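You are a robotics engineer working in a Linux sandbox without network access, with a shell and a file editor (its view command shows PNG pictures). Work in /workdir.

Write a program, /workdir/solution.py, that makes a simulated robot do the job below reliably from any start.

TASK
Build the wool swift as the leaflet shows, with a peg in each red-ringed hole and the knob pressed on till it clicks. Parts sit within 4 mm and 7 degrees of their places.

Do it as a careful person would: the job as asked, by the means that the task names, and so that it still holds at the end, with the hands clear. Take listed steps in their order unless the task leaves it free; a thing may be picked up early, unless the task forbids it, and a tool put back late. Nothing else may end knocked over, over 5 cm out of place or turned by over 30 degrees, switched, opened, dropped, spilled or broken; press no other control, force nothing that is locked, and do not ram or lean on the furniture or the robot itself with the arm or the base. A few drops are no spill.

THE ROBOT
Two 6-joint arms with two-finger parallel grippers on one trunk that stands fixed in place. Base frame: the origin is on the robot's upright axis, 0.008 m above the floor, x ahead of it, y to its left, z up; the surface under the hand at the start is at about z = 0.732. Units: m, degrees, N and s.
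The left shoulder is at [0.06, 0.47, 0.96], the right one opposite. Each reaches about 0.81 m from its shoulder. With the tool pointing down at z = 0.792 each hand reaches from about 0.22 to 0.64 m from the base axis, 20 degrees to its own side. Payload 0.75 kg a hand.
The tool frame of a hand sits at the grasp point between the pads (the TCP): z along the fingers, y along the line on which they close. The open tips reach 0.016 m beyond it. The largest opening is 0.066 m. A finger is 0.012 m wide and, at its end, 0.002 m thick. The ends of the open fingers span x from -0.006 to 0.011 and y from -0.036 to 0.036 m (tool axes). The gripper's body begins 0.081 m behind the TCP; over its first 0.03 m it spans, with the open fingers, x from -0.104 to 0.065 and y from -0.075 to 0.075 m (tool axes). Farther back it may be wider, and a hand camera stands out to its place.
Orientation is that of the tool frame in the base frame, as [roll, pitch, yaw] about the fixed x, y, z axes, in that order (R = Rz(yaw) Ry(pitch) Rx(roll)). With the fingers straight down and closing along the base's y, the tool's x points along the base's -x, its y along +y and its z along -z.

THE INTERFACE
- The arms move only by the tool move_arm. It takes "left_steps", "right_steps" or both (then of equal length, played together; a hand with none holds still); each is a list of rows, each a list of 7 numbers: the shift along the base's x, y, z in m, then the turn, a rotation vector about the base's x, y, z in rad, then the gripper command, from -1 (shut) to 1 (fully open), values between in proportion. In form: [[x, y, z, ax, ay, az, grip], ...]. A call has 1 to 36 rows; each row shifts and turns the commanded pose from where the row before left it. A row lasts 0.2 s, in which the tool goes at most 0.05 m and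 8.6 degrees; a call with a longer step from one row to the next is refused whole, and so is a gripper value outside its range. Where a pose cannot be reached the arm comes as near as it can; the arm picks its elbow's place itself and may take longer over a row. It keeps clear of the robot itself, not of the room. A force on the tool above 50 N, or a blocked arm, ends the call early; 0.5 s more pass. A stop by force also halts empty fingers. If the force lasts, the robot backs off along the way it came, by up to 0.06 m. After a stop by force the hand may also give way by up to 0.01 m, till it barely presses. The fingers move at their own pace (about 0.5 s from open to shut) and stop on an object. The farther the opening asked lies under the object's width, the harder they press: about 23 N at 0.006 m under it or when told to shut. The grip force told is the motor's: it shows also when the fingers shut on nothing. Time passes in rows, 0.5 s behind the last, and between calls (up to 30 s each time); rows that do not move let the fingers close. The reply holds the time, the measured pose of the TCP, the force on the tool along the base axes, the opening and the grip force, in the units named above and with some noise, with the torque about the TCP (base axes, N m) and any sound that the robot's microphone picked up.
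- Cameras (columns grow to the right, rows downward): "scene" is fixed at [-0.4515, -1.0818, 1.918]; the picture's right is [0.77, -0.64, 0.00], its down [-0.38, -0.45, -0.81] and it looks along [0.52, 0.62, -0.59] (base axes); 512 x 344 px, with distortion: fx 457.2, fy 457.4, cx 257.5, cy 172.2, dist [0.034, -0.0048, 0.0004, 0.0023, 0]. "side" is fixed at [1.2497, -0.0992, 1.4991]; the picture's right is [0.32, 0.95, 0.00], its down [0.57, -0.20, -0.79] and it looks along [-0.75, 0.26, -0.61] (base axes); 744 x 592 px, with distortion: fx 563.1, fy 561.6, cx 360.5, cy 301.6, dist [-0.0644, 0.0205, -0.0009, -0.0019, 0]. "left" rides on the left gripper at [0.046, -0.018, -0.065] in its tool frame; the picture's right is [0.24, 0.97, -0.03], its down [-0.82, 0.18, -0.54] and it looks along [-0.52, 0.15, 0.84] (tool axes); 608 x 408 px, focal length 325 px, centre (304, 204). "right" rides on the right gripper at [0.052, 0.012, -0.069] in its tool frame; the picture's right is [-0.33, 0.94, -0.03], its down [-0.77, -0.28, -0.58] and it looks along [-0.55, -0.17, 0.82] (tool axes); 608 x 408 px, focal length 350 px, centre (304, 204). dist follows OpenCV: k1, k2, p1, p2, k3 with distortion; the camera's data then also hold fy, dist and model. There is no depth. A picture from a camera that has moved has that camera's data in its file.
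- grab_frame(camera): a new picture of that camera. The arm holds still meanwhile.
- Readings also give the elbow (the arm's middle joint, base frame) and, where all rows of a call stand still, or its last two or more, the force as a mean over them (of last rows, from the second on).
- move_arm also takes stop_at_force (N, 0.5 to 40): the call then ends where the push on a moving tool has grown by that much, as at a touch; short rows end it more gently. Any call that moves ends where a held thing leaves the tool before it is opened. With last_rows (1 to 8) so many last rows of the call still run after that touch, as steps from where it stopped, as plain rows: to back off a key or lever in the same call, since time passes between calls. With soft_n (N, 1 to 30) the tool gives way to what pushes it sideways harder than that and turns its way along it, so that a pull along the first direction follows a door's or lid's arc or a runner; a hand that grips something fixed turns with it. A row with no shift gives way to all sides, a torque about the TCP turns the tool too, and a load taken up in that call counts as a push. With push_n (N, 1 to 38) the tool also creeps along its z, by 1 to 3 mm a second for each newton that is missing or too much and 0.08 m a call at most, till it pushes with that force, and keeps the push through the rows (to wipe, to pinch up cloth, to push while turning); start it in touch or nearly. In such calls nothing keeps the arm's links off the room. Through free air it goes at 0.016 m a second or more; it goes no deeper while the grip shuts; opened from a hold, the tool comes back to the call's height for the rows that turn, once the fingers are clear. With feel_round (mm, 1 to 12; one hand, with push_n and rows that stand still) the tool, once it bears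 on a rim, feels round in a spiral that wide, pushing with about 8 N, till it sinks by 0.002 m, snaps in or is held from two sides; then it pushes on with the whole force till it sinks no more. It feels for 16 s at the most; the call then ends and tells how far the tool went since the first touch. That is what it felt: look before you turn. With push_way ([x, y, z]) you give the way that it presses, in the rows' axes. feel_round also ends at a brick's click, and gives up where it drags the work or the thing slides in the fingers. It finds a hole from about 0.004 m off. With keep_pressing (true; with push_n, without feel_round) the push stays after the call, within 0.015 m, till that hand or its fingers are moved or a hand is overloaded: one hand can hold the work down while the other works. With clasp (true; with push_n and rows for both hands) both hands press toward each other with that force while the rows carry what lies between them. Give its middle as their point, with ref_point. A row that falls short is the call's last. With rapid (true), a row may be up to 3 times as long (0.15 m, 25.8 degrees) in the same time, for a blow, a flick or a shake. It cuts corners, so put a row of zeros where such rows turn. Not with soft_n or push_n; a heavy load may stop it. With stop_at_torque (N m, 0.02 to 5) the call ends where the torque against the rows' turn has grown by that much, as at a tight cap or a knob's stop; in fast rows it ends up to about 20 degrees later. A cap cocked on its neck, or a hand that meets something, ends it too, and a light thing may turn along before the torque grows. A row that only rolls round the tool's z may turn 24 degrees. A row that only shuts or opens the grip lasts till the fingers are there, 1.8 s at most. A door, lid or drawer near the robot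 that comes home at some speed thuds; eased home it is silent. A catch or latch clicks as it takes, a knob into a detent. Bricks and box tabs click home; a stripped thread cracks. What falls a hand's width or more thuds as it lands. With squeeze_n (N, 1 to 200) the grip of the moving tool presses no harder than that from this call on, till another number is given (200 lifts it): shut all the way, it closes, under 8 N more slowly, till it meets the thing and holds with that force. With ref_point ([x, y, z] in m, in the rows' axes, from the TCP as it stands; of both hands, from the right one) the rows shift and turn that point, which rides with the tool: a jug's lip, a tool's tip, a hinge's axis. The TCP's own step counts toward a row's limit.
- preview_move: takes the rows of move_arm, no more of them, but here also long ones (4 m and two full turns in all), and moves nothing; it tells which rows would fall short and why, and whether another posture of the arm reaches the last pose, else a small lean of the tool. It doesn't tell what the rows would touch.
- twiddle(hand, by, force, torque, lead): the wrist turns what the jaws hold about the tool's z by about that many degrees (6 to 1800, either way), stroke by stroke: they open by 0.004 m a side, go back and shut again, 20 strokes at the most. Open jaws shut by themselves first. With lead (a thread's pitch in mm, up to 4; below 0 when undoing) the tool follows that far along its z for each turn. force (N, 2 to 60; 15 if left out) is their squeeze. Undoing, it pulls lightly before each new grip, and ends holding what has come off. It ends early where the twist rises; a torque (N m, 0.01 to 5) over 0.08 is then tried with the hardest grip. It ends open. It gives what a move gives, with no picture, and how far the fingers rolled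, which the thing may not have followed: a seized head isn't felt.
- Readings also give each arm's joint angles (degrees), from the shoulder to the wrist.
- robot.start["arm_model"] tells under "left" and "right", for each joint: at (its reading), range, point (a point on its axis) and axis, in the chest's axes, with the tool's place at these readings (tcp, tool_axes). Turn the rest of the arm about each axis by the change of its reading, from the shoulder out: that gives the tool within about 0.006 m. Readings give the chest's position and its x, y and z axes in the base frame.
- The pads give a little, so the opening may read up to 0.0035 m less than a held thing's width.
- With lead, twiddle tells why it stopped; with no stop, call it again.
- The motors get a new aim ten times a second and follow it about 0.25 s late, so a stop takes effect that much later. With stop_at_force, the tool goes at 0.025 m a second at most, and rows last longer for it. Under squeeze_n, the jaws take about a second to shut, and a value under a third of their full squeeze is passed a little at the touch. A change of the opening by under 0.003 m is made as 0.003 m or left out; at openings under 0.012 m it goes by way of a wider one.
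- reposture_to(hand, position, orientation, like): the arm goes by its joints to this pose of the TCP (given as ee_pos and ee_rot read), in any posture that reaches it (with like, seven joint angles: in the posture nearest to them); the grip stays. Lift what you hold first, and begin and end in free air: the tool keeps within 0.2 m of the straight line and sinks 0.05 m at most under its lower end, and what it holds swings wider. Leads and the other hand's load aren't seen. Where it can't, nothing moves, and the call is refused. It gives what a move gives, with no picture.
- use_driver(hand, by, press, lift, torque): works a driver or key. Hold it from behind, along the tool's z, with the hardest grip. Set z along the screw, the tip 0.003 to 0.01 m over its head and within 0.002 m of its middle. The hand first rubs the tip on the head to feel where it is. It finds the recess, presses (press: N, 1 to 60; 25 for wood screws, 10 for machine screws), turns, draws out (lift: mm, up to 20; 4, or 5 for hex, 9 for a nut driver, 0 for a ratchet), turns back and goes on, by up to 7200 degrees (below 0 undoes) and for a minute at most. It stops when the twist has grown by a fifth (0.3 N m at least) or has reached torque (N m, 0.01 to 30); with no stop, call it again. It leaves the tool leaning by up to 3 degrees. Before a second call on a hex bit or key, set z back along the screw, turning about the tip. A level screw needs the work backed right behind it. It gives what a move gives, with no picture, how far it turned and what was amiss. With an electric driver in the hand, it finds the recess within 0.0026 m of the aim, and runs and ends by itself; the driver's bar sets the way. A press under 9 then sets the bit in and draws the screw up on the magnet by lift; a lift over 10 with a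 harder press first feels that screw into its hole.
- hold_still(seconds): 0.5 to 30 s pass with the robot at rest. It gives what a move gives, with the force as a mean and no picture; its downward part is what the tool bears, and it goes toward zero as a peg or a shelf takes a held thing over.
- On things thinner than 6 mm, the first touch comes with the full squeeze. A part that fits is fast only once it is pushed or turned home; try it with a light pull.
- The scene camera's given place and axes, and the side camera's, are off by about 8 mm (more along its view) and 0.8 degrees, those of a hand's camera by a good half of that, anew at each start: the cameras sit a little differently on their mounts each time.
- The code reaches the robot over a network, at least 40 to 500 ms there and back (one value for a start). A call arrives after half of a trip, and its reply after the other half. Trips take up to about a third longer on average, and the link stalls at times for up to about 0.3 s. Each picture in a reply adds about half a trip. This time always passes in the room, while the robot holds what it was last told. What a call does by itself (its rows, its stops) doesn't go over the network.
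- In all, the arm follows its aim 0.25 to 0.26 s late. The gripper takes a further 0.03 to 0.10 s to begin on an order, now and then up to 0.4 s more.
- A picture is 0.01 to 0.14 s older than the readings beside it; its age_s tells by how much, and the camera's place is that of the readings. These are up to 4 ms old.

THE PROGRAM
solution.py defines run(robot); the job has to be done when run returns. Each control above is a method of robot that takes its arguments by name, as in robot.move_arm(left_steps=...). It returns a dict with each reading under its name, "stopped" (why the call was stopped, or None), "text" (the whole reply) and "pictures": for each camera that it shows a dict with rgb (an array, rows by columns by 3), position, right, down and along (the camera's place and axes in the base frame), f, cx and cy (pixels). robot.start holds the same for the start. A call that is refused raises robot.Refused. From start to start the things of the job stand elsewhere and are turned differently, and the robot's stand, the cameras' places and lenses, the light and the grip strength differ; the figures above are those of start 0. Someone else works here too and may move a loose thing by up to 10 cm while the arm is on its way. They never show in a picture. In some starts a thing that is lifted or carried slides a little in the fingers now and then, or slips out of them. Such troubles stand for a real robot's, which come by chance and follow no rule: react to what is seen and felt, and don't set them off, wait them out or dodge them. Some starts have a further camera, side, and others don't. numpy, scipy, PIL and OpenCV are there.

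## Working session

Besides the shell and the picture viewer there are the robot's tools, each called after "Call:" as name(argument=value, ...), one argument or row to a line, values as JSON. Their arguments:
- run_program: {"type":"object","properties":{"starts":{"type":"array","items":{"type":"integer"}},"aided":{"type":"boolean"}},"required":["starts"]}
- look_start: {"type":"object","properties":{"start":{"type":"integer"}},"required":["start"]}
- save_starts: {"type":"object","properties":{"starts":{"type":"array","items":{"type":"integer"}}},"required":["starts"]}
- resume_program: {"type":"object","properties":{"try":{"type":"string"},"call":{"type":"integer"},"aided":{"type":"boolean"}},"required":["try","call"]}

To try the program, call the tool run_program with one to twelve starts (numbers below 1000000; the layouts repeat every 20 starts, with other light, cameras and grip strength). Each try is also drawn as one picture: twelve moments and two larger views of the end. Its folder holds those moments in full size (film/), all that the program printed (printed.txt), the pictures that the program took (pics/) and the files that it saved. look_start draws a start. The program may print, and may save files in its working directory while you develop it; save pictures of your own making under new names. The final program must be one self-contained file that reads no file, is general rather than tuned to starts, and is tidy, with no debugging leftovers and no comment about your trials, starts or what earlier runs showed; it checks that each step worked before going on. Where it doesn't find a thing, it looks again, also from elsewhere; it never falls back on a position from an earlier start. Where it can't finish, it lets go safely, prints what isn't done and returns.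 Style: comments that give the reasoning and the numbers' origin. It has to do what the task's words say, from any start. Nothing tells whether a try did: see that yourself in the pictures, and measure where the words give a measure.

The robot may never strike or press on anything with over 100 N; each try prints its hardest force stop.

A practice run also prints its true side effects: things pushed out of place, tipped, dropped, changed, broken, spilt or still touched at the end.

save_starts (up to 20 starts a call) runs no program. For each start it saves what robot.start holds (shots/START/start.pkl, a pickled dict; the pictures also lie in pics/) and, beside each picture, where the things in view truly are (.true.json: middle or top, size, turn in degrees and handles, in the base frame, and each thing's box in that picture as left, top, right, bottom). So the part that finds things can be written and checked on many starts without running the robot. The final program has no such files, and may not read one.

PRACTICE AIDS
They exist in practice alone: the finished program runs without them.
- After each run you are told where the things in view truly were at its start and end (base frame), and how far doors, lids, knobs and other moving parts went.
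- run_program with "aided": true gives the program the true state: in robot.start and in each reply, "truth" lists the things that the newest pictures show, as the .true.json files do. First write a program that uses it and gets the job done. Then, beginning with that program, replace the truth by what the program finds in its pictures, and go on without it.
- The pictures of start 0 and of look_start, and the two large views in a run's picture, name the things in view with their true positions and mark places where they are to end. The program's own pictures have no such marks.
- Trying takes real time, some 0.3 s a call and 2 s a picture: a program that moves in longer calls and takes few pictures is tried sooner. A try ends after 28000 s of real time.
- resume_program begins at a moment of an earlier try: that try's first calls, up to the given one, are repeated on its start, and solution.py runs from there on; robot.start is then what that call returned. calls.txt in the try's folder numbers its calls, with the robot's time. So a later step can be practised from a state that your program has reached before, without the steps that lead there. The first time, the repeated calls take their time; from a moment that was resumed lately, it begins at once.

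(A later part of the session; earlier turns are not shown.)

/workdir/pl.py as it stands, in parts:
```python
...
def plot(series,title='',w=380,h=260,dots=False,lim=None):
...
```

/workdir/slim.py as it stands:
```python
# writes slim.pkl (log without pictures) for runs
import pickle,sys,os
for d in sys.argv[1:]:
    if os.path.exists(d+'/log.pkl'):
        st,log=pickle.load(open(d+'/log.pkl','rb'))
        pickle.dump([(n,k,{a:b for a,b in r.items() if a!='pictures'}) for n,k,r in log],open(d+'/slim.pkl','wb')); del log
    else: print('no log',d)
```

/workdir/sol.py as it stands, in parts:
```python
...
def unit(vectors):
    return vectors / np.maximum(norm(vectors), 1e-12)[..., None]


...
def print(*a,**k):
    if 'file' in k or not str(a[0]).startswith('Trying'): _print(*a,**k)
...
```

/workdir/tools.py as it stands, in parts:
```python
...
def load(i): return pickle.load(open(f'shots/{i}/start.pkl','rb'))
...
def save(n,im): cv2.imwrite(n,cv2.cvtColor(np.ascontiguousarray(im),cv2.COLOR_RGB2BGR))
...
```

```bash
cd /workdir && cat runs/017_start71/trace.txt | sed 's/, /,/g; s/foot.*knob/k/; s/  */ /g' | cut -c1-190
```

```text
[2] hold peg 2 (0,0,0) support 0.565 state [-0.031 0.227 -0.225 0.135 0.288 -0.122 0. ] doubt 0.413 #0
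[2] refit dark arm support 0.438 moved [-0.196 0.119 -0.026] tilt 0.433 doubt 1.003 #1
[3] X 4 (0,0,0) [ 0.1 1.7 10.3] 0.6 gap 10.5 | pegs (503,80,866,0) (380,162,845,0) arms (400,59,798,0,101,18) (400,59,798,0,11,21) k (400,59,821,1)
[4] X 4 (0,0,0) [-0.4 1.7 8.1] 0.6 gap 10.5 | pegs (503,80,864,0) (380,162,845,0) arms (400,59,798,0,101,18) (400,59,798,0,11,21) k (400,59,821,1)
[5] X 4 (0,0,0) [-0.5 1.2 5.9] 0.7 gap 10.5 | pegs (503,80,862,0) (380,162,845,0) arms (400,59,798,0,101,18) (400,59,798,0,11,21) k (400,59,821,1)
[6] X 4 (0,0,0) [-0.8 0.2 2.9] 0.8 gap 10.5 | pegs (503,79,859,0) (380,162,845,0) arms (400,59,798,0,101,18) (400,59,798,0,11,21) k (400,59,821,1)
[7] X 4 (0,0,0) [ 1.2 -0.4 3.7] 0.5 gap 10.5 | pegs (505,78,859,0) (380,162,845,0) arms (400,59,798,0,101,18) (400,59,798,0,11,21) k (400,59,821,1)
[8] X 4 (0,0,0) [ 1.2 -1.3 1.8] 0.7 gap 10.5 | pegs (504,77,858,0) (380,162,845,0) arms (400,59,798,0,101,18) (400,59,798,0,11,21) k (400,59,821,1)
[9] X 4 (0,0,0) [ 0.7 -0.8 1.5] 0.7 gap 10.5 | pegs (504,78,857,0) (380,162,845,0) arms (400,59,798,0,101,18) (400,59,798,0,11,21) k (400,59,821,1)
[10] X 4 (0,0,0) [-0.1 -0.1 2.2] 0.7 gap 10.5 | pegs (503,79,858,0) (380,162,845,0) arms (400,59,798,0,101,18) (400,59,798,0,11,21) k (400,59,821,1)
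[12] hold peg 2 (0,0,0) support 0.525 state [ 0.093 0.024 -0.383 -0.071 0.024 0.067 0. ] doubt 0.465 #2
[12] refit dark arm support 0.435 moved [ 0.005 -0.002 -0.061] tilt 0.467 doubt 0.871 #3
[13] X -1 (0,0,0) [0.2 2. 3. ] 0.1 gap 10.5 | pegs (503,80,858,1) (380,162,845,0) arms (400,59,798,0,101,18) (400,59,798,0,11,21) k (400,59,821,1)
[14] X -1 (0,0,0) [-0. 1.4 -0. ] 0.2 gap 10.5 | pegs (503,79,855,1) (380,162,845,0) arms (400,59,798,0,101,19) (400,59,798,1,11,22) k (400,59,821,1)
[15] X -1 (0,0,0) [-0.2 0.7 -1.6] 0.2 gap 10.5 | pegs (503,79,854,1) (380,162,845,0) arms (400,59,798,0,101,19) (400,59,798,1,11,23) k (400,59,821,1)
[16] X -1 (0,0,0) [-0.1 -0.1 -2.7] 0.3 gap 10.5 | pegs (503,78,853,1) (380,162,845,0) arms (400,59,798,0,101,18) (400,59,798,0,11,21) k (400,59,821,1)
[17] X -3 [1.5,0.0,0.0] [ 0.1 -0.5 -3.7] 0.4 gap 10.5 | pegs (503,78,852,1) (380,162,845,0) arms (400,59,798,0,101,19) (400,59,798,1,11,22) k (400,59,821,1)
[18] X -3 [0.0,1.5,0.0] [ 0.2 -0.6 -3.7] 0.4 gap 10.5 | pegs (504,78,852,1) (381,162,845,0) arms (400,59,798,0,101,19) (400,59,798,1,11,22) k (400,59,821,1)
[19] X -3 (0,0,0) [-0.1 -0.9 -3.9] 0.4 gap 10.5 | pegs (503,77,851,0) (380,162,845,0) arms (400,59,798,0,101,18) (400,59,798,0,11,21) k (400,59,821,1)
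[20] X -3 (0,0,0) [ 0. -0.6 -3. ] 0.4 gap 10.5 | pegs (504,77,853,0) (380,162,845,0) arms (400,59,798,0,101,18) (400,59,798,0,11,21) k (400,59,821,1)
[21] X -3 [-1.5,0.0,0.0] [-0.5 -0.1 -2.7] 0.4 gap 10.5 | pegs (503,78,853,0) (380,162,845,0) arms (400,59,798,0,101,18) (400,59,798,0,11,21) k (400,59,821,1)
[22] X -3 [-0.0,-1.5,0.0] [-0.8 0.1 -2.7] 0.4 gap 10.5 | pegs (502,78,853,0) (380,162,845,0) arms (400,59,798,0,101,18) (400,59,798,0,11,21) k (400,59,821,1)
[23] X -3 (0,0,0) [-0.8 0.1 -2.7] 0.4 gap 10.5 | pegs (502,78,853,0) (380,162,845,0) arms (400,59,798,0,101,18) (400,59,798,0,11,21) k (400,59,821,1)
[24] X -3 (0,0,0) [-0.8 0.5 -2.5] 0.3 gap 10.5 | pegs (502,79,853,1) (380,162,845,0) arms (400,59,798,0,101,18) (400,59,798,0,11,21) k (400,59,821,1)
[25] X -3 [3.0,0.0,0.0] [ 0.6 2.1 -0.8] 0.4 gap 10.5 | pegs (504,80,854,1) (380,162,845,0) arms (401,59,798,0,102,18) (401,59,798,0,12,18) k (402,59,821,3)
[26] X -3 (0,0,0) [ 1.2 1.2 -1.5] 0.2 gap 10.5 | pegs (504,79,854,1) (380,162,845,0) arms (401,59,798,0,102,18) (402,59,798,0,11,21) k (403,60,821,4)
[27] X -3 (0,0,0) [ 1. 0.6 -1.9] 0.2 gap 10.5 | pegs (504,79,853,1) (380,162,845,0) arms (401,59,798,0,102,18) (402,59,798,0,11,21) k (403,60,821,4)
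[28] X -3 [0.0,3.0,0.0] [ 1.3 1.2 -4.9] 0.4 gap 10.5 | pegs (504,79,850,1) (380,162,845,0) arms (401,59,798,0,102,18) (402,59,798,0,11,21) k (403,60,821,4)
[29] X -3 (0,0,0) [-0.3 -1.3 -5.1] 0.5 gap 10.5 | pegs (503,77,850,0) (380,162,845,0) arms (401,59,798,0,101,18) (401,59,798,0,10,19) k (402,59,821,3)
[30] X -3 (0,0,0) [ 1. -0. -0.4] 0.2 gap 10.5 | pegs (504,78,855,1) (381,162,845,0) arms (401,59,798,0,101,18) (401,59,798,0,11,21) k (402,59,821,3)
[31] X -3 [-3.0,0.0,0.0] [-0.4 1. -1. ] 0.3 gap 10.5 | pegs (503,79,854,1) (381,162,845,0) arms (401,59,798,0,101,18) (401,59,798,0,11,21) k (402,59,821,3)
[32] X -3 (0,0,0) [-0.5 0.9 -1.1] 0.4 gap 10.5 | pegs (503,79,854,1) (381,162,845,0) arms (401,59,798,0,101,18) (401,59,798,0,11,21) k (402,59,821,3)
[33] X -3 (0,0,0) [-0.6 0.1 -4.4] 0.2 gap 10.5 | pegs (503,78,851,1) (380,162,845,0) arms (400,59,798,0,101,18) (401,59,798,0,11,21) k (401,59,821,2)
[34] X -3 [-0.0,-3.0,0.0] [-0.7 -3.8 -4.9] 1.1 gap 10.5 | pegs (503,75,851,0) (381,162,845,0) arms (400,59,798,0,100,18) (400,59,798,0,9,19) k (400,59,821,1)
[35] X -3 (0,0,0) [ 0.2 -1.7 -3.4] 0.6 gap 10.5 | pegs (504,77,852,0) (382,162,845,0) arms (400,59,798,0,100,18) (400,59,798,0,10,21) k (400,59,821,1)
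[36] X -3 (0,0,0) [-0. -1.6 -3.4] 0.6 gap 10.5 | pegs (504,77,852,0) (382,162,845,0) arms (400,59,798,0,100,18) (400,59,798,0,10,21) k (400,59,821,1)
[37] X -5 (0,0,0) [-0.1 1.5 -2.2] 0.1 gap 10.5 | pegs (503,79,853,1) (381,162,845,0) arms (400,59,798,0,101,19) (400,59,798,0,11,20) k (400,59,821,2)
[38] X -5 (0,0,0) [-0.1 1.6 -2.1] 0.1 gap 10.5 | pegs (503,80,853,1) (381,162,845,0) arms (400,59,798,0,101,18) (400,59,798,0,11,21) k (401,59,821,2)
[39] X -5 (0,0,0) [ 0.1 1.9 -1.8] 0.2 gap 10.5 | pegs (503,80,854,1) (381,162,845,0) arms (400,59,798,0,101,19) (401,59,798,0,11,20) k (401,59,821,2)
[40] X -5 (0,0,0) [-0. 1.2 -4.4] 0.1 gap 10.5 | pegs (503,79,851,1) (380,162,845,0) arms (400,59,798,0,101,18) (401,59,798,0,11,21) k (401,59,821,2)
[41] X -5 [1.5,0.0,0.0] [ 0.3 0.3 -5.6] 0.2 gap 10.5 | pegs (504,78,850,1) (380,162,845,0) arms (400,59,798,0,101,19) (401,59,798,0,11,21) k (401,59,821,2)
[42] X -5 [0.0,1.5,0.0] [ 0.4 0.4 -5.6] 0.2 gap 10.5 | pegs (504,78,850,1) (380,162,845,0) arms (400,59,798,0,101,18) (401,59,798,0,11,21) k (401,59,821,2)
[43] X -5 [-1.5,0.0,0.0] [-0. -0.5 -6.9] 0.1 gap 10.5 | pegs (503,78,849,1) (381,162,845,0) arms (401,59,798,0,101,18) (401,59,798,0,10,21) k (401,59,821,3)
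[44] X -5 (0,0,0) [-0. -0.4 -6.9] 0.1 gap 10.5 | pegs (503,78,849,1) (381,162,845,0) arms (401,59,798,0,101,18) (401,59,798,0,10,21) k (401,59,821,3)
[45] X -5 (0,0,0) [-0.1 -0.4 -6.9] 0.1 gap 10.5 | pegs (503,78,849,1) (381,162,845,0) arms (401,59,798,0,101,18) (401,59,798,0,10,21) k (401,59,821,3)
[46] X -5 [-0.0,-1.5,0.0] [-0.2 -0.4 -6.9] 0.0 gap 10.5 | pegs (503,78,848,1) (381,162,845,0) arms (401,59,798,0,101,18) (401,59,798,0,10,21) k (401,59,821,3)
[47] X -5 (0,0,0) [-0.3 -0.7 -7.1] 0.2 gap 10.5 | pegs (503,78,848,1) (381,162,845,0) arms (401,59,798,0,101,18) (401,59,798,0,10,21) k (401,59,821,3)
[48] X -5 (0,0,0) [-0.8 -1.3 -7.5] 0.3 gap 10.5 | pegs (503,77,848,0) (381,162,845,0) arms (400,59,798,0,101,18) (400,59,798,1,10,22) k (400,59,821,2)
[49] X -5 [3.0,0.0,0.0] [-0. -1. -7.1] 0.2 gap 10.5 | pegs (503,77,848,1) (381,162,845,0) arms (400,59,798,0,101,18) (400,59,798,0,10,21) k (400,59,821,2)
[50] X -5 (0,0,0) [ 0.5 -0.9 -5.2] 0.3 gap 10.5 | pegs (504,77,850,1) (382,162,845,0) arms (400,59,798,0,100,18) (401,59,798,0,10,21) k (401,59,821,2)
[51] X -5 (0,0,0) [-0.2 -0.2 -4.7] 0.2 gap 10.5 | pegs (503,78,851,1) (382,162,845,0) arms (400,59,798,0,100,18) (401,60,798,0,10,20) k (401,59,821,2)
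[52] X -5 [0.0,3.0,0.0] [ 0.9 2.5 -2.1] 0.5 gap 10.5 | pegs (504,80,853,1) (380,162,845,0) arms (401,59,798,0,102,18) (402,60,798,0,12,18) k (403,60,821,4)
[53] X -5 (0,0,0) [ 0.2 2.9 -2.2] 0.4 gap 10.5 | pegs (503,81,853,1) (379,162,845,0) arms (401,60,798,0,102,18) (402,60,798,0,12,21) k (403,60,821,4)
[54] X -5 (0,0,0) [ 0.1 2.3 -2.6] 0.3 gap 10.5 | pegs (503,80,853,1) (379,162,845,0) arms (401,60,798,0,102,18) (401,60,798,0,12,21) k (403,60,821,4)
[55] X -5 [-3.0,0.0,0.0] [-1.3 -0.2 -4. ] 0.4 gap 10.5 | pegs (502,78,851,0) (379,162,845,0) arms (400,59,798,0,101,18) (400,60,798,0,11,21) k (400,59,821,2)
[56] X -5 (0,0,0) [-1.1 -0.9 -5.1] 0.5 gap 10.5 | pegs (502,78,850,0) (380,162,845,0) arms (400,59,798,0,101,18) (400,59,798,0,10,20) k (400,59,821,1)
[57] X -5 (0,0,0) [-0.9 -1.3 -8.2] 0.4 gap 10.5 | pegs (502,77,847,0) (380,162,845,0) arms (400,59,798,0,101,18) (400,59,798,0,10,21) k (400,59,821,1)
[58] X -5 [-0.0,-3.0,0.0] [-1.2 -3.8 -9.5] 1.0 gap 10.5 | pegs (502,75,846,0) (381,162,845,0) arms (399,59,798,0,100,18) (399,59,798,0,9,20) k (399,59,821,0)
[59] X -5 (0,0,0) [-1.2 -2.4 -8.5] 0.7 gap 10.5 | pegs (502,76,847,0) (381,162,845,0) arms (399,59,798,0,100,18) (399,59,798,0,9,20) k (399,59,821,0)
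[60] X -5 (0,0,0) [-1.5 -2. -8.5] 0.6 gap 10.5 | pegs (502,76,847,0) (381,162,845,0) arms (399,59,798,0,100,18) (399,59,798,0,9,20) k (399,59,821,0)
[61] X -7 (0,0,0) [-0.5 0.5 -7.4] 0.2 gap 10.5 | pegs (503,78,848,1) (381,162,845,0) arms (400,59,798,0,101,18) (400,60,798,0,11,20) k (400,59,821,1)
[62] X -7 (0,0,0) [-0.5 0.7 -7.4] 0.4 gap 10.5 | pegs (503,78,848,1) (381,162,845,0) arms (400,59,798,0,101,18) (400,60,798,0,11,21) k (400,59,821,1)
[63] X -7 (0,0,0) [-0.4 0.6 -7.4] 0.4 gap 10.5 | pegs (503,78,848,1) (381,162,845,0) arms (400,59,798,0,100,19) (400,60,798,0,11,21) k (400,59,821,1)
[64] X -7 (0,0,0) [-0.4 0.6 -7.4] 0.4 gap 10.5 | pegs (503,78,848,1) (381,162,845,0) arms (400,59,798,0,100,19) (400,60,798,0,11,21) k (400,59,821,1)
[65] X -7 [1.5,0.0,0.0] [-0.3 0.4 -7.5] 0.5 gap 10.5 | pegs (503,78,848,1) (381,162,845,0) arms (400,59,798,0,100,19) (400,60,798,0,11,21) k (400,59,821,1)
[66] X -7 [0.0,1.5,0.0] [ 1.5 0.8 -6.4] 0.5 gap 10.5 | pegs (504,79,849,1) (382,163,845,0) arms (401,60,798,0,101,19) (402,60,798,0,11,18) k (403,60,821,4)
[67] X -7 (0,0,0) [ 0.9 -0.8 -6.9] 0.2 gap 10.5 | pegs (504,77,849,1) (382,162,845,0) arms (401,60,798,0,100,19) (401,60,798,0,10,20) k (403,60,821,4)
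[68] X -7 (0,0,0) [ 0.7 -1. -6.9] 0.3 gap 10.5 | pegs (504,77,849,1) (382,162,845,0) arms (401,60,798,0,100,19) (401,60,798,0,10,20) k (403,60,821,4)
[69] X -7 [-1.5,0.0,0.0] [ 0.7 -1. -6.9] 0.4 gap 10.5 | pegs (504,77,849,1) (382,162,845,0) arms (401,59,798,0,100,18) (401,60,798,0,10,21) k (403,60,821,4)
[70] X -7 (0,0,0) [ 0.2 -0.9 -6.8] 0.3 gap 10.5 | pegs (503,77,849,1) (382,162,845,0) arms (401,59,798,0,100,18) (401,60,798,0,10,20) k (402,60,821,3)
[71] X -7 (0,0,0) [ 0.2 -0.8 -6.8] 0.3 gap 10.5 | pegs (503,77,849,1) (382,162,845,0) arms (401,59,798,0,100,18) (401,60,798,0,10,20) k (402,60,821,3)
[72] X -7 [-0.0,-1.5,0.0] [-0. -1. -6.5] 0.3 gap 10.5 | pegs (503,77,849,1) (382,162,845,0) arms (401,59,798,0,100,18) (401,60,798,0,10,20) k (402,60,821,3)
[73] X -7 (0,0,0) [-0. -1. -6.5] 0.3 gap 10.5 | pegs (503,77,849,1) (382,162,845,0) arms (401,59,798,0,101,18) (401,60,798,0,10,20) k (402,60,821,3)
[74] X -7 (0,0,0) [-0.1 -0.9 -6.4] 0.3 gap 10.5 | pegs (503,77,849,1) (382,162,845,0) arms (401,59,798,0,101,18) (401,60,798,0,10,20) k (402,60,821,3)
[75] X -7 [3.0,0.0,0.0] [ 0.9 2.3 -4.6] 0.7 gap 10.5 | pegs (504,80,851,2) (380,162,845,0) arms (401,60,798,0,102,18) (402,60,798,0,12,20) k (402,60,821,4)
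[76] X -7 (0,0,0) [ 1. 2.4 -4.5] 0.7 gap 10.5 | pegs (504,80,851,2) (380,162,845,0) arms (401,60,798,0,102,18) (402,60,798,0,12,19) k (403,60,821,4)
[77] X -7 (0,0,0) [ 1. 2.4 -4.5] 0.7 gap 10.5 | pegs (504,80,851,2) (380,162,845,0) arms (401,60,798,0,102,18) (402,60,798,0,12,21) k (403,60,821,4)
[78] X -7 [0.0,3.0,0.0] [ 1. 2.6 -4.5] 0.7 gap 10.5 | pegs (504,80,851,1) (380,162,845,0) arms (401,60,798,0,102,18) (402,60,798,0,12,20) k (403,60,821,4)
[79] X -7 (0,0,0) [-0.1 0.7 -5.5] 0.2 gap 10.5 | pegs (503,79,850,1) (380,162,845,0) arms (401,60,798,0,102,18) (401,60,798,0,11,21) k (402,60,821,3)
[80] X -7 (0,0,0) [ 0.1 0.8 -5.6] 0.2 gap 10.5 | pegs (503,79,850,1) (380,162,845,0) arms (401,60,798,0,102,18) (401,60,798,0,11,20) k (402,60,821,3)
[81] X -7 [-3.0,0.0,0.0] [-1.1 -0.2 -7.3] 0.3 gap 10.5 | pegs (502,78,848,1) (380,162,845,0) arms (400,59,798,0,101,18) (400,60,798,0,10,20) k (400,60,821,1)
[82] X -7 (0,0,0) [-1.2 -0.1 -7.2] 0.3 gap 10.5 | pegs (502,78,848,1) (380,162,845,0) arms (400,59,798,0,101,18) (400,60,798,0,10,20) k (400,60,821,1)
[83] X -7 (0,0,0) [-0.1 0.5 -7.2] 0.3 gap 10.5 | pegs (503,79,848,1) (380,162,845,0) arms (400,59,798,0,101,19) (400,60,798,1,11,22) k (400,60,821,2)
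[84] X -7 [-0.0,-3.0,0.0] [-0.4 -3.1 -9. ] 0.8 gap 10.5 | pegs (503,76,847,0) (380,162,845,0) arms (400,59,798,0,101,18) (400,59,798,0,9,21) k (400,60,821,2)
[85] X -7 (0,0,0) [-0.1 -1.4 -7.1] 0.4 gap 10.5 | pegs (503,77,848,0) (380,162,845,0) arms (400,59,798,0,101,18) (400,59,798,0,10,21) k (400,60,821,2)
[86] X -7 (0,0,0) [ 0.4 -0.1 -6.2] 0.1 gap 10.5 | pegs (504,78,849,1) (381,162,845,0) arms (400,59,798,0,101,18) (401,60,798,0,10,20) k (401,60,821,2)
[87] X -9 (0,0,0) [ 1. 1.1 -6.1] 0.4 gap 10.5 | pegs (504,79,849,1) (382,162,845,0) arms (401,60,798,0,101,18) (401,60,798,0,11,20) k (402,60,821,3)
[88] X -9 (0,0,0) [ 0.7 0.3 -8.6] 0.4 gap 10.5 | pegs (504,78,847,1) (382,162,845,0) arms (401,60,798,0,101,18) (401,60,798,0,11,21) k (402,60,821,3)
[89] X -9 (0,0,0) [ 0.4 -0.5 -10.9] 0.3 gap 10.5 | pegs (503,77,845,1) (382,162,845,0) arms (401,60,798,0,101,18) (401,60,798,1,10,22) k (402,60,821,3)
[90] X -9 (0,0,0) [ -0. -1.3 -11.3] 0.1 gap 10.5 | pegs (503,77,844,1) (382,162,845,0) arms (401,59,798,0,100,18) (401,60,798,1,10,24) k (402,60,821,3)
[91] X -9 [1.5,0.0,0.0] [ -0.1 -1.3 -11.3] 0.2 gap 10.5 | pegs (503,77,844,1) (382,162,845,0) arms (401,59,798,0,100,19) (401,60,798,1,10,23) k (402,60,821,3)
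[92] X -9 (0,0,0) [ -0.1 -1.3 -11.3] 0.2 gap 10.5 | pegs (503,77,844,1) (382,163,845,0) arms (401,59,798,0,100,19) (401,60,798,1,10,23) k (402,60,821,3)
[93] X -9 (0,0,0) [ -0.1 -1.3 -11.3] 0.2 gap 10.5 | pegs (503,77,844,1) (382,163,845,0) arms (401,59,798,0,100,19) (401,60,798,1,10,23) k (401,60,821,3)
[94] X -9 [0.0,1.5,0.0] [-0. -0.1 -9.2] 0.3 gap 10.5 | pegs (503,78,846,1) (382,162,845,0) arms (401,59,798,0,100,19) (401,60,798,0,10,21) k (401,60,821,3)
[95] X -9 [-1.5,0.0,0.0] [-0.4 0.3 -9.2] 0.2 gap 10.5 | pegs (503,78,846,1) (382,162,845,0) arms (401,59,798,0,100,18) (401,60,798,0,10,20) k (401,60,821,3)
[96] X -9 [-0.0,-1.5,0.0] [-0.3 0.2 -9.1] 0.2 gap 10.5 | pegs (503,78,846,1) (382,162,845,0) arms (401,59,798,0,100,18) (400,60,798,0,10,20) k (401,60,821,3)
[97] X -9 [3.0,0.0,0.0] [ 1. 0.1 -8.1] 0.4 gap 10.5 | pegs (504,78,847,1) (382,162,845,0) arms (401,59,798,0,100,18) (401,60,798,0,10,20) k (402,60,821,3)
[98] X -9 (0,0,0) [ 1.4 0.7 -6.8] 0.4 gap 10.5 | pegs (504,78,848,1) (382,163,845,0) arms (401,60,798,0,101,18) (402,60,798,0,11,20) k (403,60,821,4)
[99] X -9 (0,0,0) [ 1.5 0.6 -6.7] 0.5 gap 10.5 | pegs (504,78,849,1) (382,163,845,0) arms (401,60,798,0,101,18) (402,60,798,0,11,19) k (403,60,821,4)
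[100] X -9 [0.0,3.0,0.0] [ 1.1 3.4 -6.1] 1.0 gap 10.5 | pegs (504,81,850,2) (380,162,845,0) arms (401,60,798,0,102,18) (402,60,798,0,12,21) k (403,60,821,4)
[101] X -9 (0,0,0) [ 0.5 2.6 -7.7] 0.8 gap 10.5 | pegs (503,80,848,2) (380,162,845,0) arms (401,60,798,0,102,18) (402,60,798,0,12,21) k (403,60,821,4)
[102] X -9 (0,0,0) [ 0.4 1.3 -9.3] 0.6 gap 10.5 | pegs (503,79,846,1) (380,162,845,0) arms (401,60,798,0,102,18) (401,60,798,0,11,21) k (403,60,821,4)
[103] X -9 [-3.0,0.0,0.0] [ -0.6 -1.5 -10.9] 0.3 gap 10.5 | pegs (502,77,844,1) (381,162,845,0) arms (400,59,798,0,100,18) (400,60,798,1,10,22) k (400,60,821,2)
[104] X -9 (0,0,0) [ -1.1 -2.2 -10.5] 0.5 gap 10.5 | pegs (502,76,845,0) (381,163,845,0) arms (399,59,798,0,100,18) (399,60,798,0,9,21) k (399,60,821,1)
[105] X -9 (0,0,0) [-0.6 -0.1 -9.3] 0.1 gap 10.5 | pegs (503,78,846,1) (381,162,845,0) arms (400,59,798,0,100,18) (400,60,798,0,10,20) k (400,60,821,1)
[106] X -9 [-0.0,-3.0,0.0] [ -1. -4.5 -11.5] 0.9 gap 10.5 | pegs (503,75,844,0) (383,163,845,0) arms (399,59,798,0,99,18) (399,60,798,1,8,24) k (399,60,821,1)
[107] X -9 (0,0,0) [-0.7 -1.2 -9.5] 0.2 gap 10.5 | pegs (502,77,846,1) (383,163,845,0) arms (399,60,798,0,99,18) (399,60,798,0,10,20) k (399,60,821,1)
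[108] X -9 (0,0,0) [-0.6 -1. -9.5] 0.2 gap 10.5 | pegs (502,77,846,1) (383,163,845,0) arms (399,60,798,0,99,18) (399,60,798,0,10,20) k (399,60,821,1)
[108] real time 277.442 cpu 1.907
```

```bash
cd /workdir && export OMP_NUM_THREADS=1 && ls runs/013*/slim.pkl runs/01[012]*/slim.pkl 2>/dev/null | wc -l; python slim.py runs/010* runs/011* runs/012* >/dev/null 2>&1; cat > dr5.py <<'E'
# first call at which the mounted cross foot moved >=1.4mm or a peg flew, after the snap
import pickle,numpy as np,re,glob,sys
for d in sorted(glob.glob('runs/'+sys.argv[1])):
    try: log=pickle.load(open(d+'/slim.pkl','rb'))
    except: continue
    P=lambda r,n='peg':[t for t in r.get('truth') or [] if n in t['name']]
    snap=next((i for i,(n,k,r) in enumerate(log) if 'snap' in str(r.get('heard'))),0 if '01' in d and '013' not in d else None)
    if snap is None: continue
    for i in range(snap+3,len(log)):
        a,b=P(log[i-1][2]),P(log[i][2])
        if sum(t['tilt']>9 for t in b)>sum(t['tilt']>9 for t in a):
            print(d,i)
            for j in range(i-int(sys.argv[2]),i+1):
                n,k,r=log[j]; f=lambda t:(*[round(c*1000) for c in t['centre']],t['tilt'])
                h='left' if 'left_steps' in k else 'right'
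                print(' ',j,n[0],r.get(h+'_finger_gap',''),*[f(t) for t in P(r) if t['centre'][2]>.82 or t['tilt']>3],'A',*[f(t)+(int(t['yaw']),round(1000*(t['foot_top_z'][1]-t['foot_top_z'][0]))) for t in P(r,'arm')],'F',*map(f,P(r,'cross')),'K',*[t['tilt'] for t in P(r,'knob')])
            break
E
python dr5.py "01[0123]*" 4 | sed 's/, /,/g'
```

```text
16
runs/010_start0 529
  525 m 0.0111 (500,2,839,0) (393,-108,845,1) (392,109,838,0) (283,-1,838,0) A (392,0,789,0,90,20) (392,1,789,0,1,22) F (393,1,753,0) K 1
  526 m 0.0111 (500,1,839,0) (392,-107,842,1) (393,109,838,0) (283,0,838,0) A (392,0,789,0,90,20) (392,1,789,0,0,22) F (393,1,753,0) K 1
  527 m 0.0111 (500,-1,839,1) (392,-108,837,1) (394,108,840,1) (283,0,838,1) A (392,0,789,1,89,25) (392,0,789,1,0,21) F (393,1,753,0) K 1
  528 m 0.0111 (500,-1,839,1) (392,-108,837,1) (394,107,841,1) (283,-1,838,1) A (392,0,789,1,89,26) (392,0,789,1,0,21) F (393,1,753,0) K 1
  529 m 0.0261 (480,117,750,89) (425,-78,762,106) (217,341,750,89) (247,-107,750,89) A (395,1,789,1,108,22) (394,1,789,1,18,26) F (395,1,753,0) K 1
runs/010_start25 472
  468 m 0.0108 (403,168,863,0) (540,108,850,0) A (441,70,801,0,110,19) (440,70,801,0,21,21) F (441,69,765,0) K 1
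  469 m 0.0108 (403,169,863,0) (540,108,850,0) A (441,70,801,0,110,19) (440,70,801,0,21,21) F (441,69,765,0) K 1
  470 m 0.0108 (401,168,858,0) (540,112,849,2) A (441,70,801,2,112,32) (441,70,801,2,22,22) F (441,69,765,0) K 1
  471 m 0.0108 (401,168,857,0) (540,112,849,2) A (441,69,801,2,112,31) (441,69,801,2,22,22) F (441,69,765,0) K 1
  472 m 0.0108 (402,168,858,1) (516,108,860,28) A (440,68,801,0,111,19) (440,68,802,4,22,40) F (441,69,765,0) K 2
runs/011_start0 6
  2 m 0.0111 (500,-1,839,1) (392,-108,837,1) (394,107,841,1) (283,-1,838,1) A (392,0,789,1,89,26) (392,0,789,1,0,21) F (393,1,753,0) K 1
  3 g  (500,-1,839,1) (392,-108,837,1) (394,107,841,1) (283,-1,838,1) A (392,0,789,1,89,26) (392,0,789,1,0,21) F (393,1,753,0) K 1
  4 m 0.0116 (500,-1,839,1) (392,-108,837,1) (394,107,841,1) (283,-1,838,1) A (392,0,789,1,89,26) (392,0,789,1,0,21) F (393,1,753,0) K 1
  5 g  (500,-1,839,1) (392,-108,837,1) (394,107,841,1) (283,-1,838,1) A (392,0,789,1,89,26) (392,0,789,1,0,21) F (393,1,753,0) K 1
  6 m 0.0118 (499,-38,750,89) (423,-104,825,48) (279,50,848,25) (368,109,759,102) A (394,1,789,0,145,21) (394,2,789,0,54,22) F (393,1,753,0) K 1
runs/013_start43 532
  528 m 0.0109 (515,27,842,0) (367,-13,855,0) (472,178,842,0) (325,136,842,0) A (420,82,792,0,61,20) (420,82,792,0,150,20) F (420,82,755,0) K 0
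  529 m 0.0109 (515,27,842,0) (367,-14,854,1) (472,178,842,0) (325,136,842,0) A (420,82,792,0,61,20) (420,82,792,0,150,20) F (420,82,755,0) K 0
  530 m 0.0109 (515,27,842,0) (367,-14,853,1) (472,178,842,0) (325,136,842,0) A (420,82,792,0,61,20) (420,82,792,0,150,20) F (420,82,755,0) K 0
  531 m 0.0109 (514,26,842,1) (367,-13,851,0) (472,177,843,1) (325,135,842,1) A (420,82,792,1,61,24) (420,82,792,1,150,20) F (420,82,755,0) K 0
  532 m 0.0111 (511,18,838,6) (368,-12,851,2) (503,194,844,41) (333,140,849,5) A (419,82,793,2,58,31) (419,82,793,3,147,36) F (420,82,755,0) K 1
runs/013_start47 418
  414 m 0.0108 (510,52,843,0) (391,145,844,0) A (405,40,796,0,98,18) (405,40,796,1,7,22) F (403,40,760,0) K 3
  415 g  (510,52,843,0) (391,145,844,0) A (405,40,796,0,98,18) (405,40,796,1,7,22) F (403,40,760,0) K 3
  416 g  (510,52,843,0) (391,145,844,0) A (405,40,796,0,98,19) (405,40,796,1,7,22) F (403,40,760,0) K 3
  417 m 0.0108 (511,51,842,1) (392,145,844,0) A (405,40,796,0,97,18) (405,40,796,2,6,28) F (403,40,760,0) K 4
  418 m 0.0259 (517,50,848,12) (231,137,745,71) A (402,39,796,0,97,20) (402,39,796,1,5,22) F (403,40,760,0) K 2
runs/013_start48 686
  682 m 0.0114 (565,-19,856,0) (453,-132,871,1) (454,93,855,0) (339,-20,855,0) A (453,-19,804,0,-91,20) (453,-19,804,0,-180,22) F (455,-18,766,0) K 3
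  683 m 0.0114 (565,-19,856,0) (453,-132,869,1) (454,93,855,0) (339,-20,855,0) A (453,-19,804,0,-91,20) (453,-19,804,0,-180,22) F (455,-18,766,0) K 3
  684 m 0.0114 (565,-19,856,1) (452,-132,866,1) (454,93,857,1) (340,-20,855,1) A (453,-19,804,1,-91,23) (453,-19,804,1,-180,22) F (455,-18,766,0) K 3
  685 m 0.0114 (565,-22,856,2) (452,-133,863,1) (455,91,860,2) (340,-22,855,2) A (453,-20,805,2,-91,33) (453,-20,804,2,180,22) F (455,-18,766,0) K 3
  686 m 0.0114 (562,-20,857,4) (453,-133,860,2) (458,83,862,12) (339,-20,856,1) A (452,-20,804,1,-91,22) (452,-19,805,2,179,23) F (454,-18,766,0) K 4
runs/013_start49 467
  463 m 0.0108 (474,106,847,1) A (476,-2,797,5,-89,50) (475,-2,797,5,-179,22) F (477,-2,759,0) K 3
  464 g  (474,106,847,1) A (476,-2,797,6,-89,50) (475,-2,797,6,-179,22) F (477,-2,759,0) K 3
  465 g  (475,106,847,1) A (476,-2,797,6,-89,50) (475,-2,797,6,-179,22) F (477,-2,759,0) K 3
  466 m 0.0108 (471,106,842,1) A (476,-1,798,8,-87,66) (476,-2,798,8,-177,24) F (477,-2,759,0) K 3
  467 m 0.0258 (486,116,843,19) A (475,-2,797,4,-89,43) (475,-2,797,5,-176,27) F (477,-2,759,0) K 3
```

```bash
cd /workdir && export OMP_NUM_THREADS=1
cat exp6.py exp7.py | cut -c1-220; cat pl.py
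```

```text
def run(robot):
    l,a=Arm(robot,'left'),Arm(robot,'right'); l.other,a.other=a,l
    l.follow(l.swing(l.aim,l.solve(survey_pose(l,*REST))))
    q=np.array([46,40,52,14,42,-23.])*DEG
    a.follow(a.swing(a.aim,q)); a.lead=lambda j:np.zeros(6)
    c=a.solve(a.command)
    def go(*cs):
        a.play([r for x in cs for r in a.row_to(x)]); return np.r_[np.array(a.reply['right_joint angles'])[JOINTS],np.array(a.reply['right_ee_pos'])*1e3,a.reply['right_contact_force'],a.reply['right_torque']]
    out={}
    out['zero']=[go(c) for _ in range(12)]+[go(c,c,c,c,c) for _ in range(6)]
    for j in range(5):
        e=np.eye(6)[j]*DEG*(.2 if j==1 else .1)
        out[j]=[np.r_[go(c+k*e),k*e[j]/DEG] for k in [*range(20),*range(20,-20,-1),*range(-20,1)]]
    _pickle.dump(out,open('out.pkl','wb'))
VAR={'base':(.5,1,1,0),'gain.3':(.3,1,1,0),'band0':(.5,0,1,0),'band0g.3':(.3,0,1,0),'sh.1':(.5,1,.05,0),'sh.1band0g.3':(.3,0,.05,0),'kick':(.3,0,.05,1)}
class XArm(Arm):
    par=(.5,1,1,0)
    def lead(self, joints):
        reach = norm(self.forward(joints)[:2, 3] - self.shoulder[:2]); b=self.par[1]
        band = np.clip(3.0 * (reach - 0.22), 0.2, 1.1)
        sag = np.array([0, 0.2 - band, -0.42, 0, -0.35, 0])
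        return (sag + self.heading * np.array([0.08, band, 0.3*b, 0.1*b, 0.15*b, 0.1])) * DEG
    def nudge(self, goal, point, push=0):
        def error(tool):
            return np.r_[apply(goal, point) - apply(tool, point), rotvec(goal[:3, :3] @ tool[:3, :3].T)]
        now = error(self.tool); g,_,sh,kick=self.par
        if abs(now[2])>4*MM: sh=1
        slope = np.array([now - error(self.tool_at(self.joints + d)) for d in 1e-4 * np.eye(6)]).T / 1e-4
        weighted = slope.T / np.array([0.3 * MM, 0.3 * MM, 0.8 * MM, 0.7 * DEG, 0.7 * DEG, 0.7 * DEG]) ** 2
        cure = np.linalg.solve(weighted @ slope + np.diag([1,1/sh**2,1,1,1,1]) / DEG ** 2, weighted)
        undone = np.clip(self.aim - self.joints, -DEG, DEG)
        self.trim = np.clip(self.trim+g*undone,-1.5*DEG,1.5*DEG)
        self.aim = self.joints.copy(); t=self.joints + cure @ now
        if sh<1: self.heading[1]=0; t[1]=self.aim[1]
        self.play((self.row_to(t,np.array([0,0,0,0,0,2*DEG])) if kick else [])+self.row_to(t))
def run(robot):
    l,a=Arm(robot,'left'),XArm(robot,'right'); l.other,a.other=a,l
    l.move(l.swing(l.aim,l.solve(survey_pose(l,*REST))))
    for w in SURVEY[:8]: a.move(a.swing(a.aim,a.solve(survey_pose(a,*w))))
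    out={k:[] for k in VAR}; rng=np.random.default_rng(0)
    for q in ([46,40,52,14,42,-23.],[40,22,92,-10,45,10],[55,42,48,-13,35,19],[60,25,80,20,50,40]):
        lean=tilt_of(a.forward(np.array(q)*DEG)@pose(axes=FINGERS_DOWN))
        for rep in range(2):
            for k,par in VAR.items():
                T=a.tool_at(np.array(q)*DEG+rng.normal(size=6)*2*DEG); point=apply(inverse(T),T[:3,3]-.055*UP); a.par=par
                a.move(a.swing(a.aim,a.joints_for(shifted(T,.04*UP))),a.line(shifted(T,.04*UP),shifted(T,.011*UP))); a.glide(shifted(T,.004*UP)); m=[a.miss(T,point)]
                for _ in range(8):
                    h=-m[-1][2]; a.nudge(shifted(T,np.clip(h,-MM,MM)*UP),point); m.append(a.miss(T,point))
                out[k].append(np.array(m)/MM)
    _pickle.dump(out,open('out.pkl','wb'))
import cv2,numpy as np
from tools import *
COL=[(220,0,0),(0,140,0),(0,0,255),(200,140,0),(160,0,200),(0,170,170),(0,0,0)]
def plot(series,title='',w=380,h=260,dots=False,lim=None):
    im=np.full((h,w,3),255,np.uint8); A=np.concatenate([np.c_[x,y] for x,y in series]); lo,hi=(A.min(0),A.max(0)+1e-9) if lim is None else np.array(lim,float)
    P=lambda x,y:np.c_[35+(np.asarray(x)-lo[0])/(hi[0]-lo[0])*(w-45),h-18-(np.asarray(y)-lo[1])/(hi[1]-lo[1])*(h-36)].astype(np.int32)
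    for k,(x,y) in enumerate(series):
        if dots:
            for p in P(x,y): cv2.circle(im,tuple(map(int,p)),1,COL[k%7],-1)
        else: cv2.polylines(im,[P(x,y)],False,COL[k%7],1,cv2.LINE_AA)
    for v in np.linspace(lo[1],hi[1],5): cv2.putText(im,'%.2f'%v,(0,int(P([0],[v])[0,1])),0,.33,(0,0,0))
    for v in np.linspace(lo[0],hi[0],5): cv2.putText(im,'%.2f'%v,(int(P([v],[0])[0,0])-20,h-4),0,.33,(0,0,0))
    cv2.putText(im,title,(40,12),0,.45,(0,0,0)); return im
```

```bash
cd /workdir && export OMP_NUM_THREADS=1 && cat > m5.py <<'E'
import pickle,numpy as np
from pl import *
ims=[]
for run in ('014_start47','014_start49'):
    out=pickle.load(open(f'runs/{run}/out.pkl','rb'))
    for j in (0,2,4):
        A=np.array(out[j]); n=np.arange(len(A))
        ims.append(plot([(n,A[:,i]-A[0,i]) for i in range(5)]+[(n,n*0),(n,A[:,-1])],f'{run} joint {j} r,g,b,o,purple',w=520,h=330))
cv2.imwrite('v/a.png',np.vstack([np.hstack(ims[:3]),np.hstack(ims[3:])])[...,::-1])
E
python m5.py
```

```text
(no output)
```

View /workdir/v/a.png

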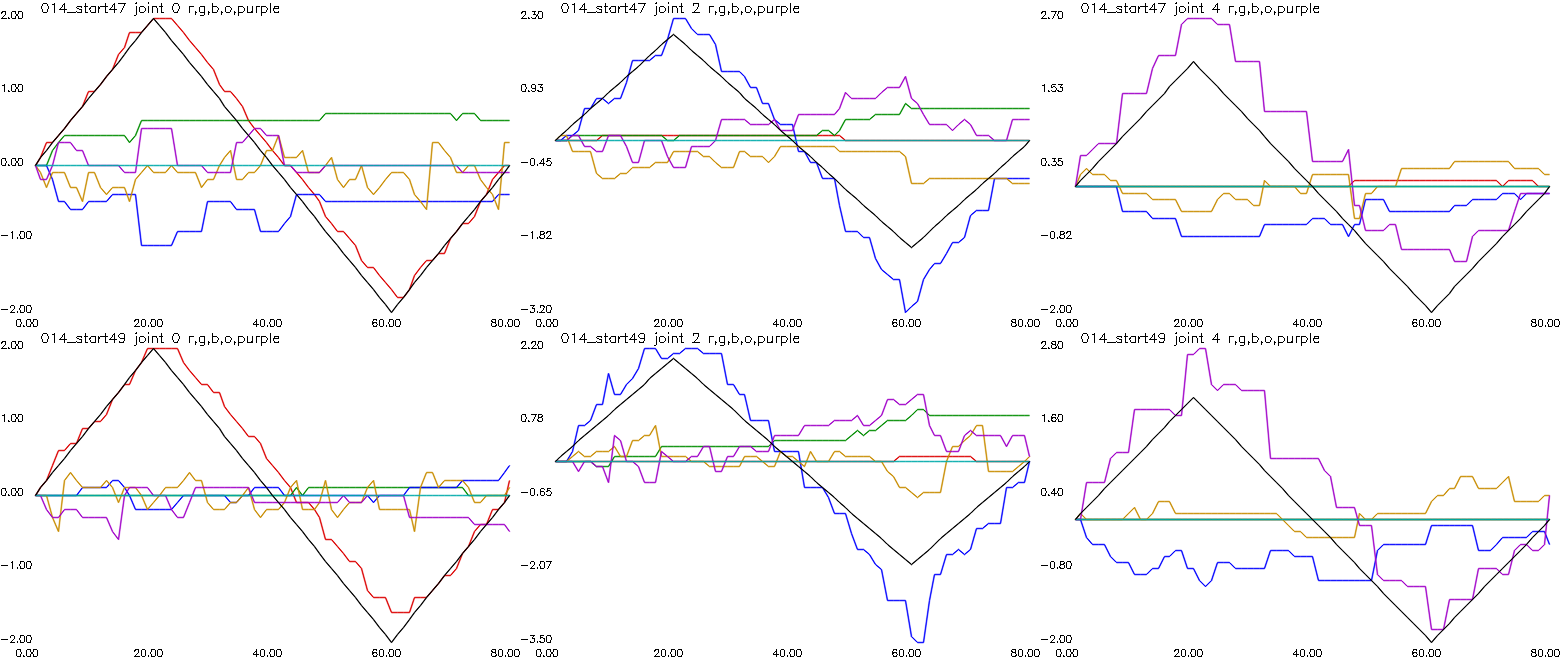

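```bash
cd /workdir && export OMP_NUM_THREADS=1 && cat > dr6.py <<'E'
import pickle,numpy as np,glob
for d in sorted(glob.glob('runs/01[036]*')):
    try: log=pickle.load(open(d+'/slim.pkl','rb'))
    except: continue
    P=lambda r,n='peg':[t for t in r.get('truth') or [] if n in t['name']]
    S=set()
    for n,k,r in log[300::5]:
        A=P(r,'arm')
        if len(A)<2: continue
        for p in P(r):
            if p['tilt']==0 and abs(np.hypot(*(np.array(p['centre'])-A[0]['centre'])[:2])-.108)<.008 and .044<p['centre'][2]-A[0]['centre'][2]<.054 and r.get('right_finger_gap',0)>.02:
                S.add((p['centre'][0],p['centre'][2]-A[0]['centre'][2],p['size'][2],A[0]['size'][0]/.335))
    if S:
        _,dz,L,s=np.mean(list(S),0); print(d[5:],len(S),round(s,3),'L',round(L/s*1e3,1),'centre above arm top',round(dz/s*1e3-10,1))
E
python dr6.py; cat show.py; python show.py 017_start71 0 2
```

```text
010_start0 6 0.958 L 108.5 centre above arm top 41.5
010_start25 6 0.946 L 108.8 centre above arm top 41.6
013_start41 1 0.958 L 108.5 centre above arm top 41.1
013_start43 10 0.967 L 109.6 centre above arm top 41.7
013_start46 1 0.946 L 108.8 centre above arm top 41.8
013_start47 1 0.937 L 108.8 centre above arm top 41.2
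013_start48 4 1.0 L 109.0 centre above arm top 41.2
016_start60 2 0.958 L 108.5 centre above arm top 41.7
016_start63 2 0.967 L 109.6 centre above arm top 41.7
016_start68 2 1.0 L 109.0 centre above arm top 41.5
016_start71 5 0.925 L 109.1 centre above arm top 40.8
016_start76 2 0.952 L 109.2 centre above arm top 41.5
# show.py run #n... : overlay of recorded fits;  show.py run c12 c13: plain pictures by call
import sol as S, numpy as np, sys, pickle, glob, cv2
from tools import *
d=glob.glob('runs/'+sys.argv[1])[0]; st,log=pickle.load(open(d+'/log.pkl','rb')); sh=pickle.load(open(d+'/show.pkl','rb')); ims=[]
def pic(c): p=list(log[c][2]['pictures'].values())[0]; return p,cv2.imdecode(p['rgb'],1)
for a in sys.argv[2:]:
    if a[0]=='c':
        lo,_,hi=a[1:].partition('-')
        for c in range(int(lo),int(hi or lo)+1):
            if log[c][0]=='grab_frame': im=cv2.resize(pic(c)[1][::-1,::-1],(500,336),interpolation=cv2.INTER_AREA); cv2.putText(im,str(c),(3,14),0,.5,(255,0,255)); ims.append(im)
        continue
    name,vs,edges,planes,T=sh[int(a)]; s=S.Shape.__new__(S.Shape); s.edges,s.planes=edges,planes
    for c,P in vs[-3:]:
        p,rgb=pic(c); v=S.View.__new__(S.View); v.rgb=rgb; v.pose=P; v.eye=P[:3,3]; v.focal=p['f']; v.centre=np.array([p['cx'],p['cy']])-.5; v.size=np.array(rgb.shape[1::-1]); v.screens=[]
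        u=v.project(S.apply(T,edges[:,0])); u=u[v.frames(u)]
        if not len(u): u=np.array([[0,0],[608,408.]])
        k=float(np.clip(min((np.array([500,336])/(np.ptp(u,axis=0)+50))),.82,4)); im=draw(S,v,[(s,T)],k)
        im=cv2.getRectSubPix(im,(500,336),tuple(np.clip((u.min(0)+u.max(0))/2*k,[250,168],v.size*k-[250,168])))[::-1,::-1].copy(); cv2.putText(im,f'{a}:{c}',(3,14),0,.5,(255,0,255)); ims.append(im)
save('v/a.png',grid(ims,3 if len(ims)!=4 else 2))
```

View /workdir/v/a.png

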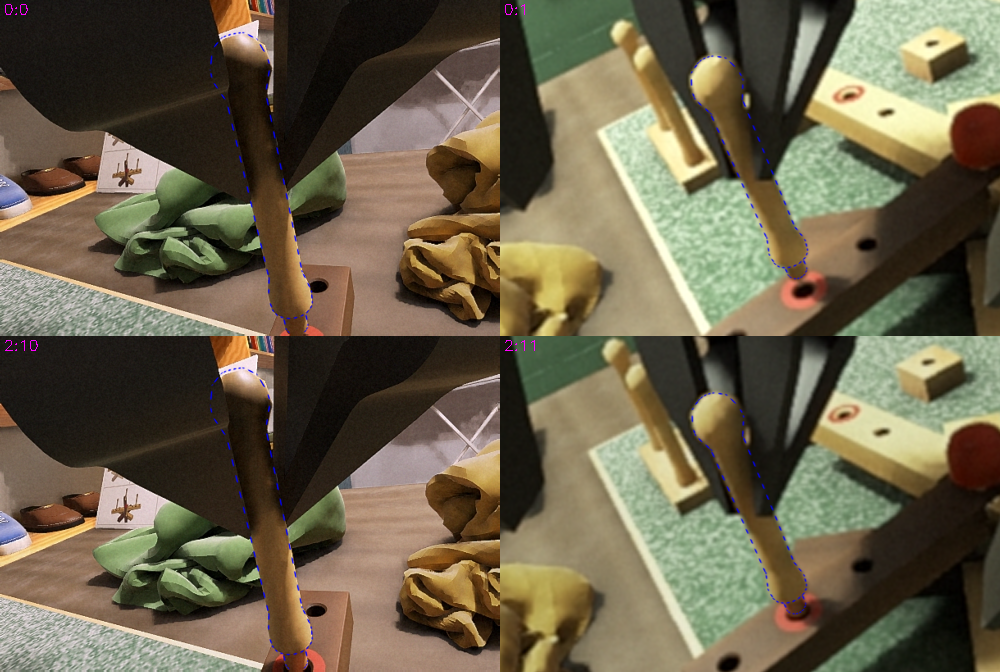

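```bash
cd /workdir && export OMP_NUM_THREADS=1
cat > pp.py <<'E'
# rectified side images of held pegs, averaged in the peg's (r,z) plane
import sol as S, numpy as np, sys, pickle, glob, cv2, re
from tools import *
ims=[]
for run in sys.argv[1:]:
    d='runs/'+run; st,log=pickle.load(open(d+'/log.pkl','rb')); sh=pickle.load(open(d+'/show.pkl','rb')); C=[]
    for name,vs,edges,planes,T in sh:
        if name[0]!='hold' or 'peg' not in name[1]: continue
        s=edges[:,0,2].max()/.1085
        for c,P in vs:
            eye=P[:3,3]; w=S.unit(eye-T[:3,3]); a=S.unit(np.cross(T[:3,2],w)); el=np.degrees(np.arcsin(w@T[:3,2]))
            z,r=np.meshgrid(np.arange(116,-8,-.2),np.arange(-13,13,.2),indexing='ij'); X=T[:3,3]+(z[...,None]*T[:3,2]+r[...,None]*a)*s*1e-3
            p=list(log[c][2]['pictures'].values())[0]; L=(X-eye)@P[:3,:3]; u=(L[...,:2]/L[...,2:]*p['f']+[p['cx']-.5,p['cy']-.5]).astype(np.float32)
            if u[-1,0,1]>405: continue
            C.append((el,c,u))
    last=[]
    for el,c,u in sorted(C,key=lambda x:x[0]):
        if any(abs(c-l)<30 for l in last) or len(last)>3: continue
        last.append(c); p=list(log[c][2]['pictures'].values())[0]
        im=cv2.remap(cv2.imdecode(p['rgb'],1),u,None,cv2.INTER_CUBIC); im=(255*(im/255.)**.7).astype(np.uint8)
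        for r,z in S.PEG:
            for k in(-1,1): cv2.circle(im,(int((13+k*r)*5),int((116-z)*5)),1,(0,0,255),-1)
        cv2.putText(im,f'{el:.0f}',(3,14),0,.5,(255,0,255)); ims.append(im)
    del log
save('v/a.png',np.hstack(ims))
E
python pp.py 016_start63 016_start69 016_start73
```

```text
(no output)
```

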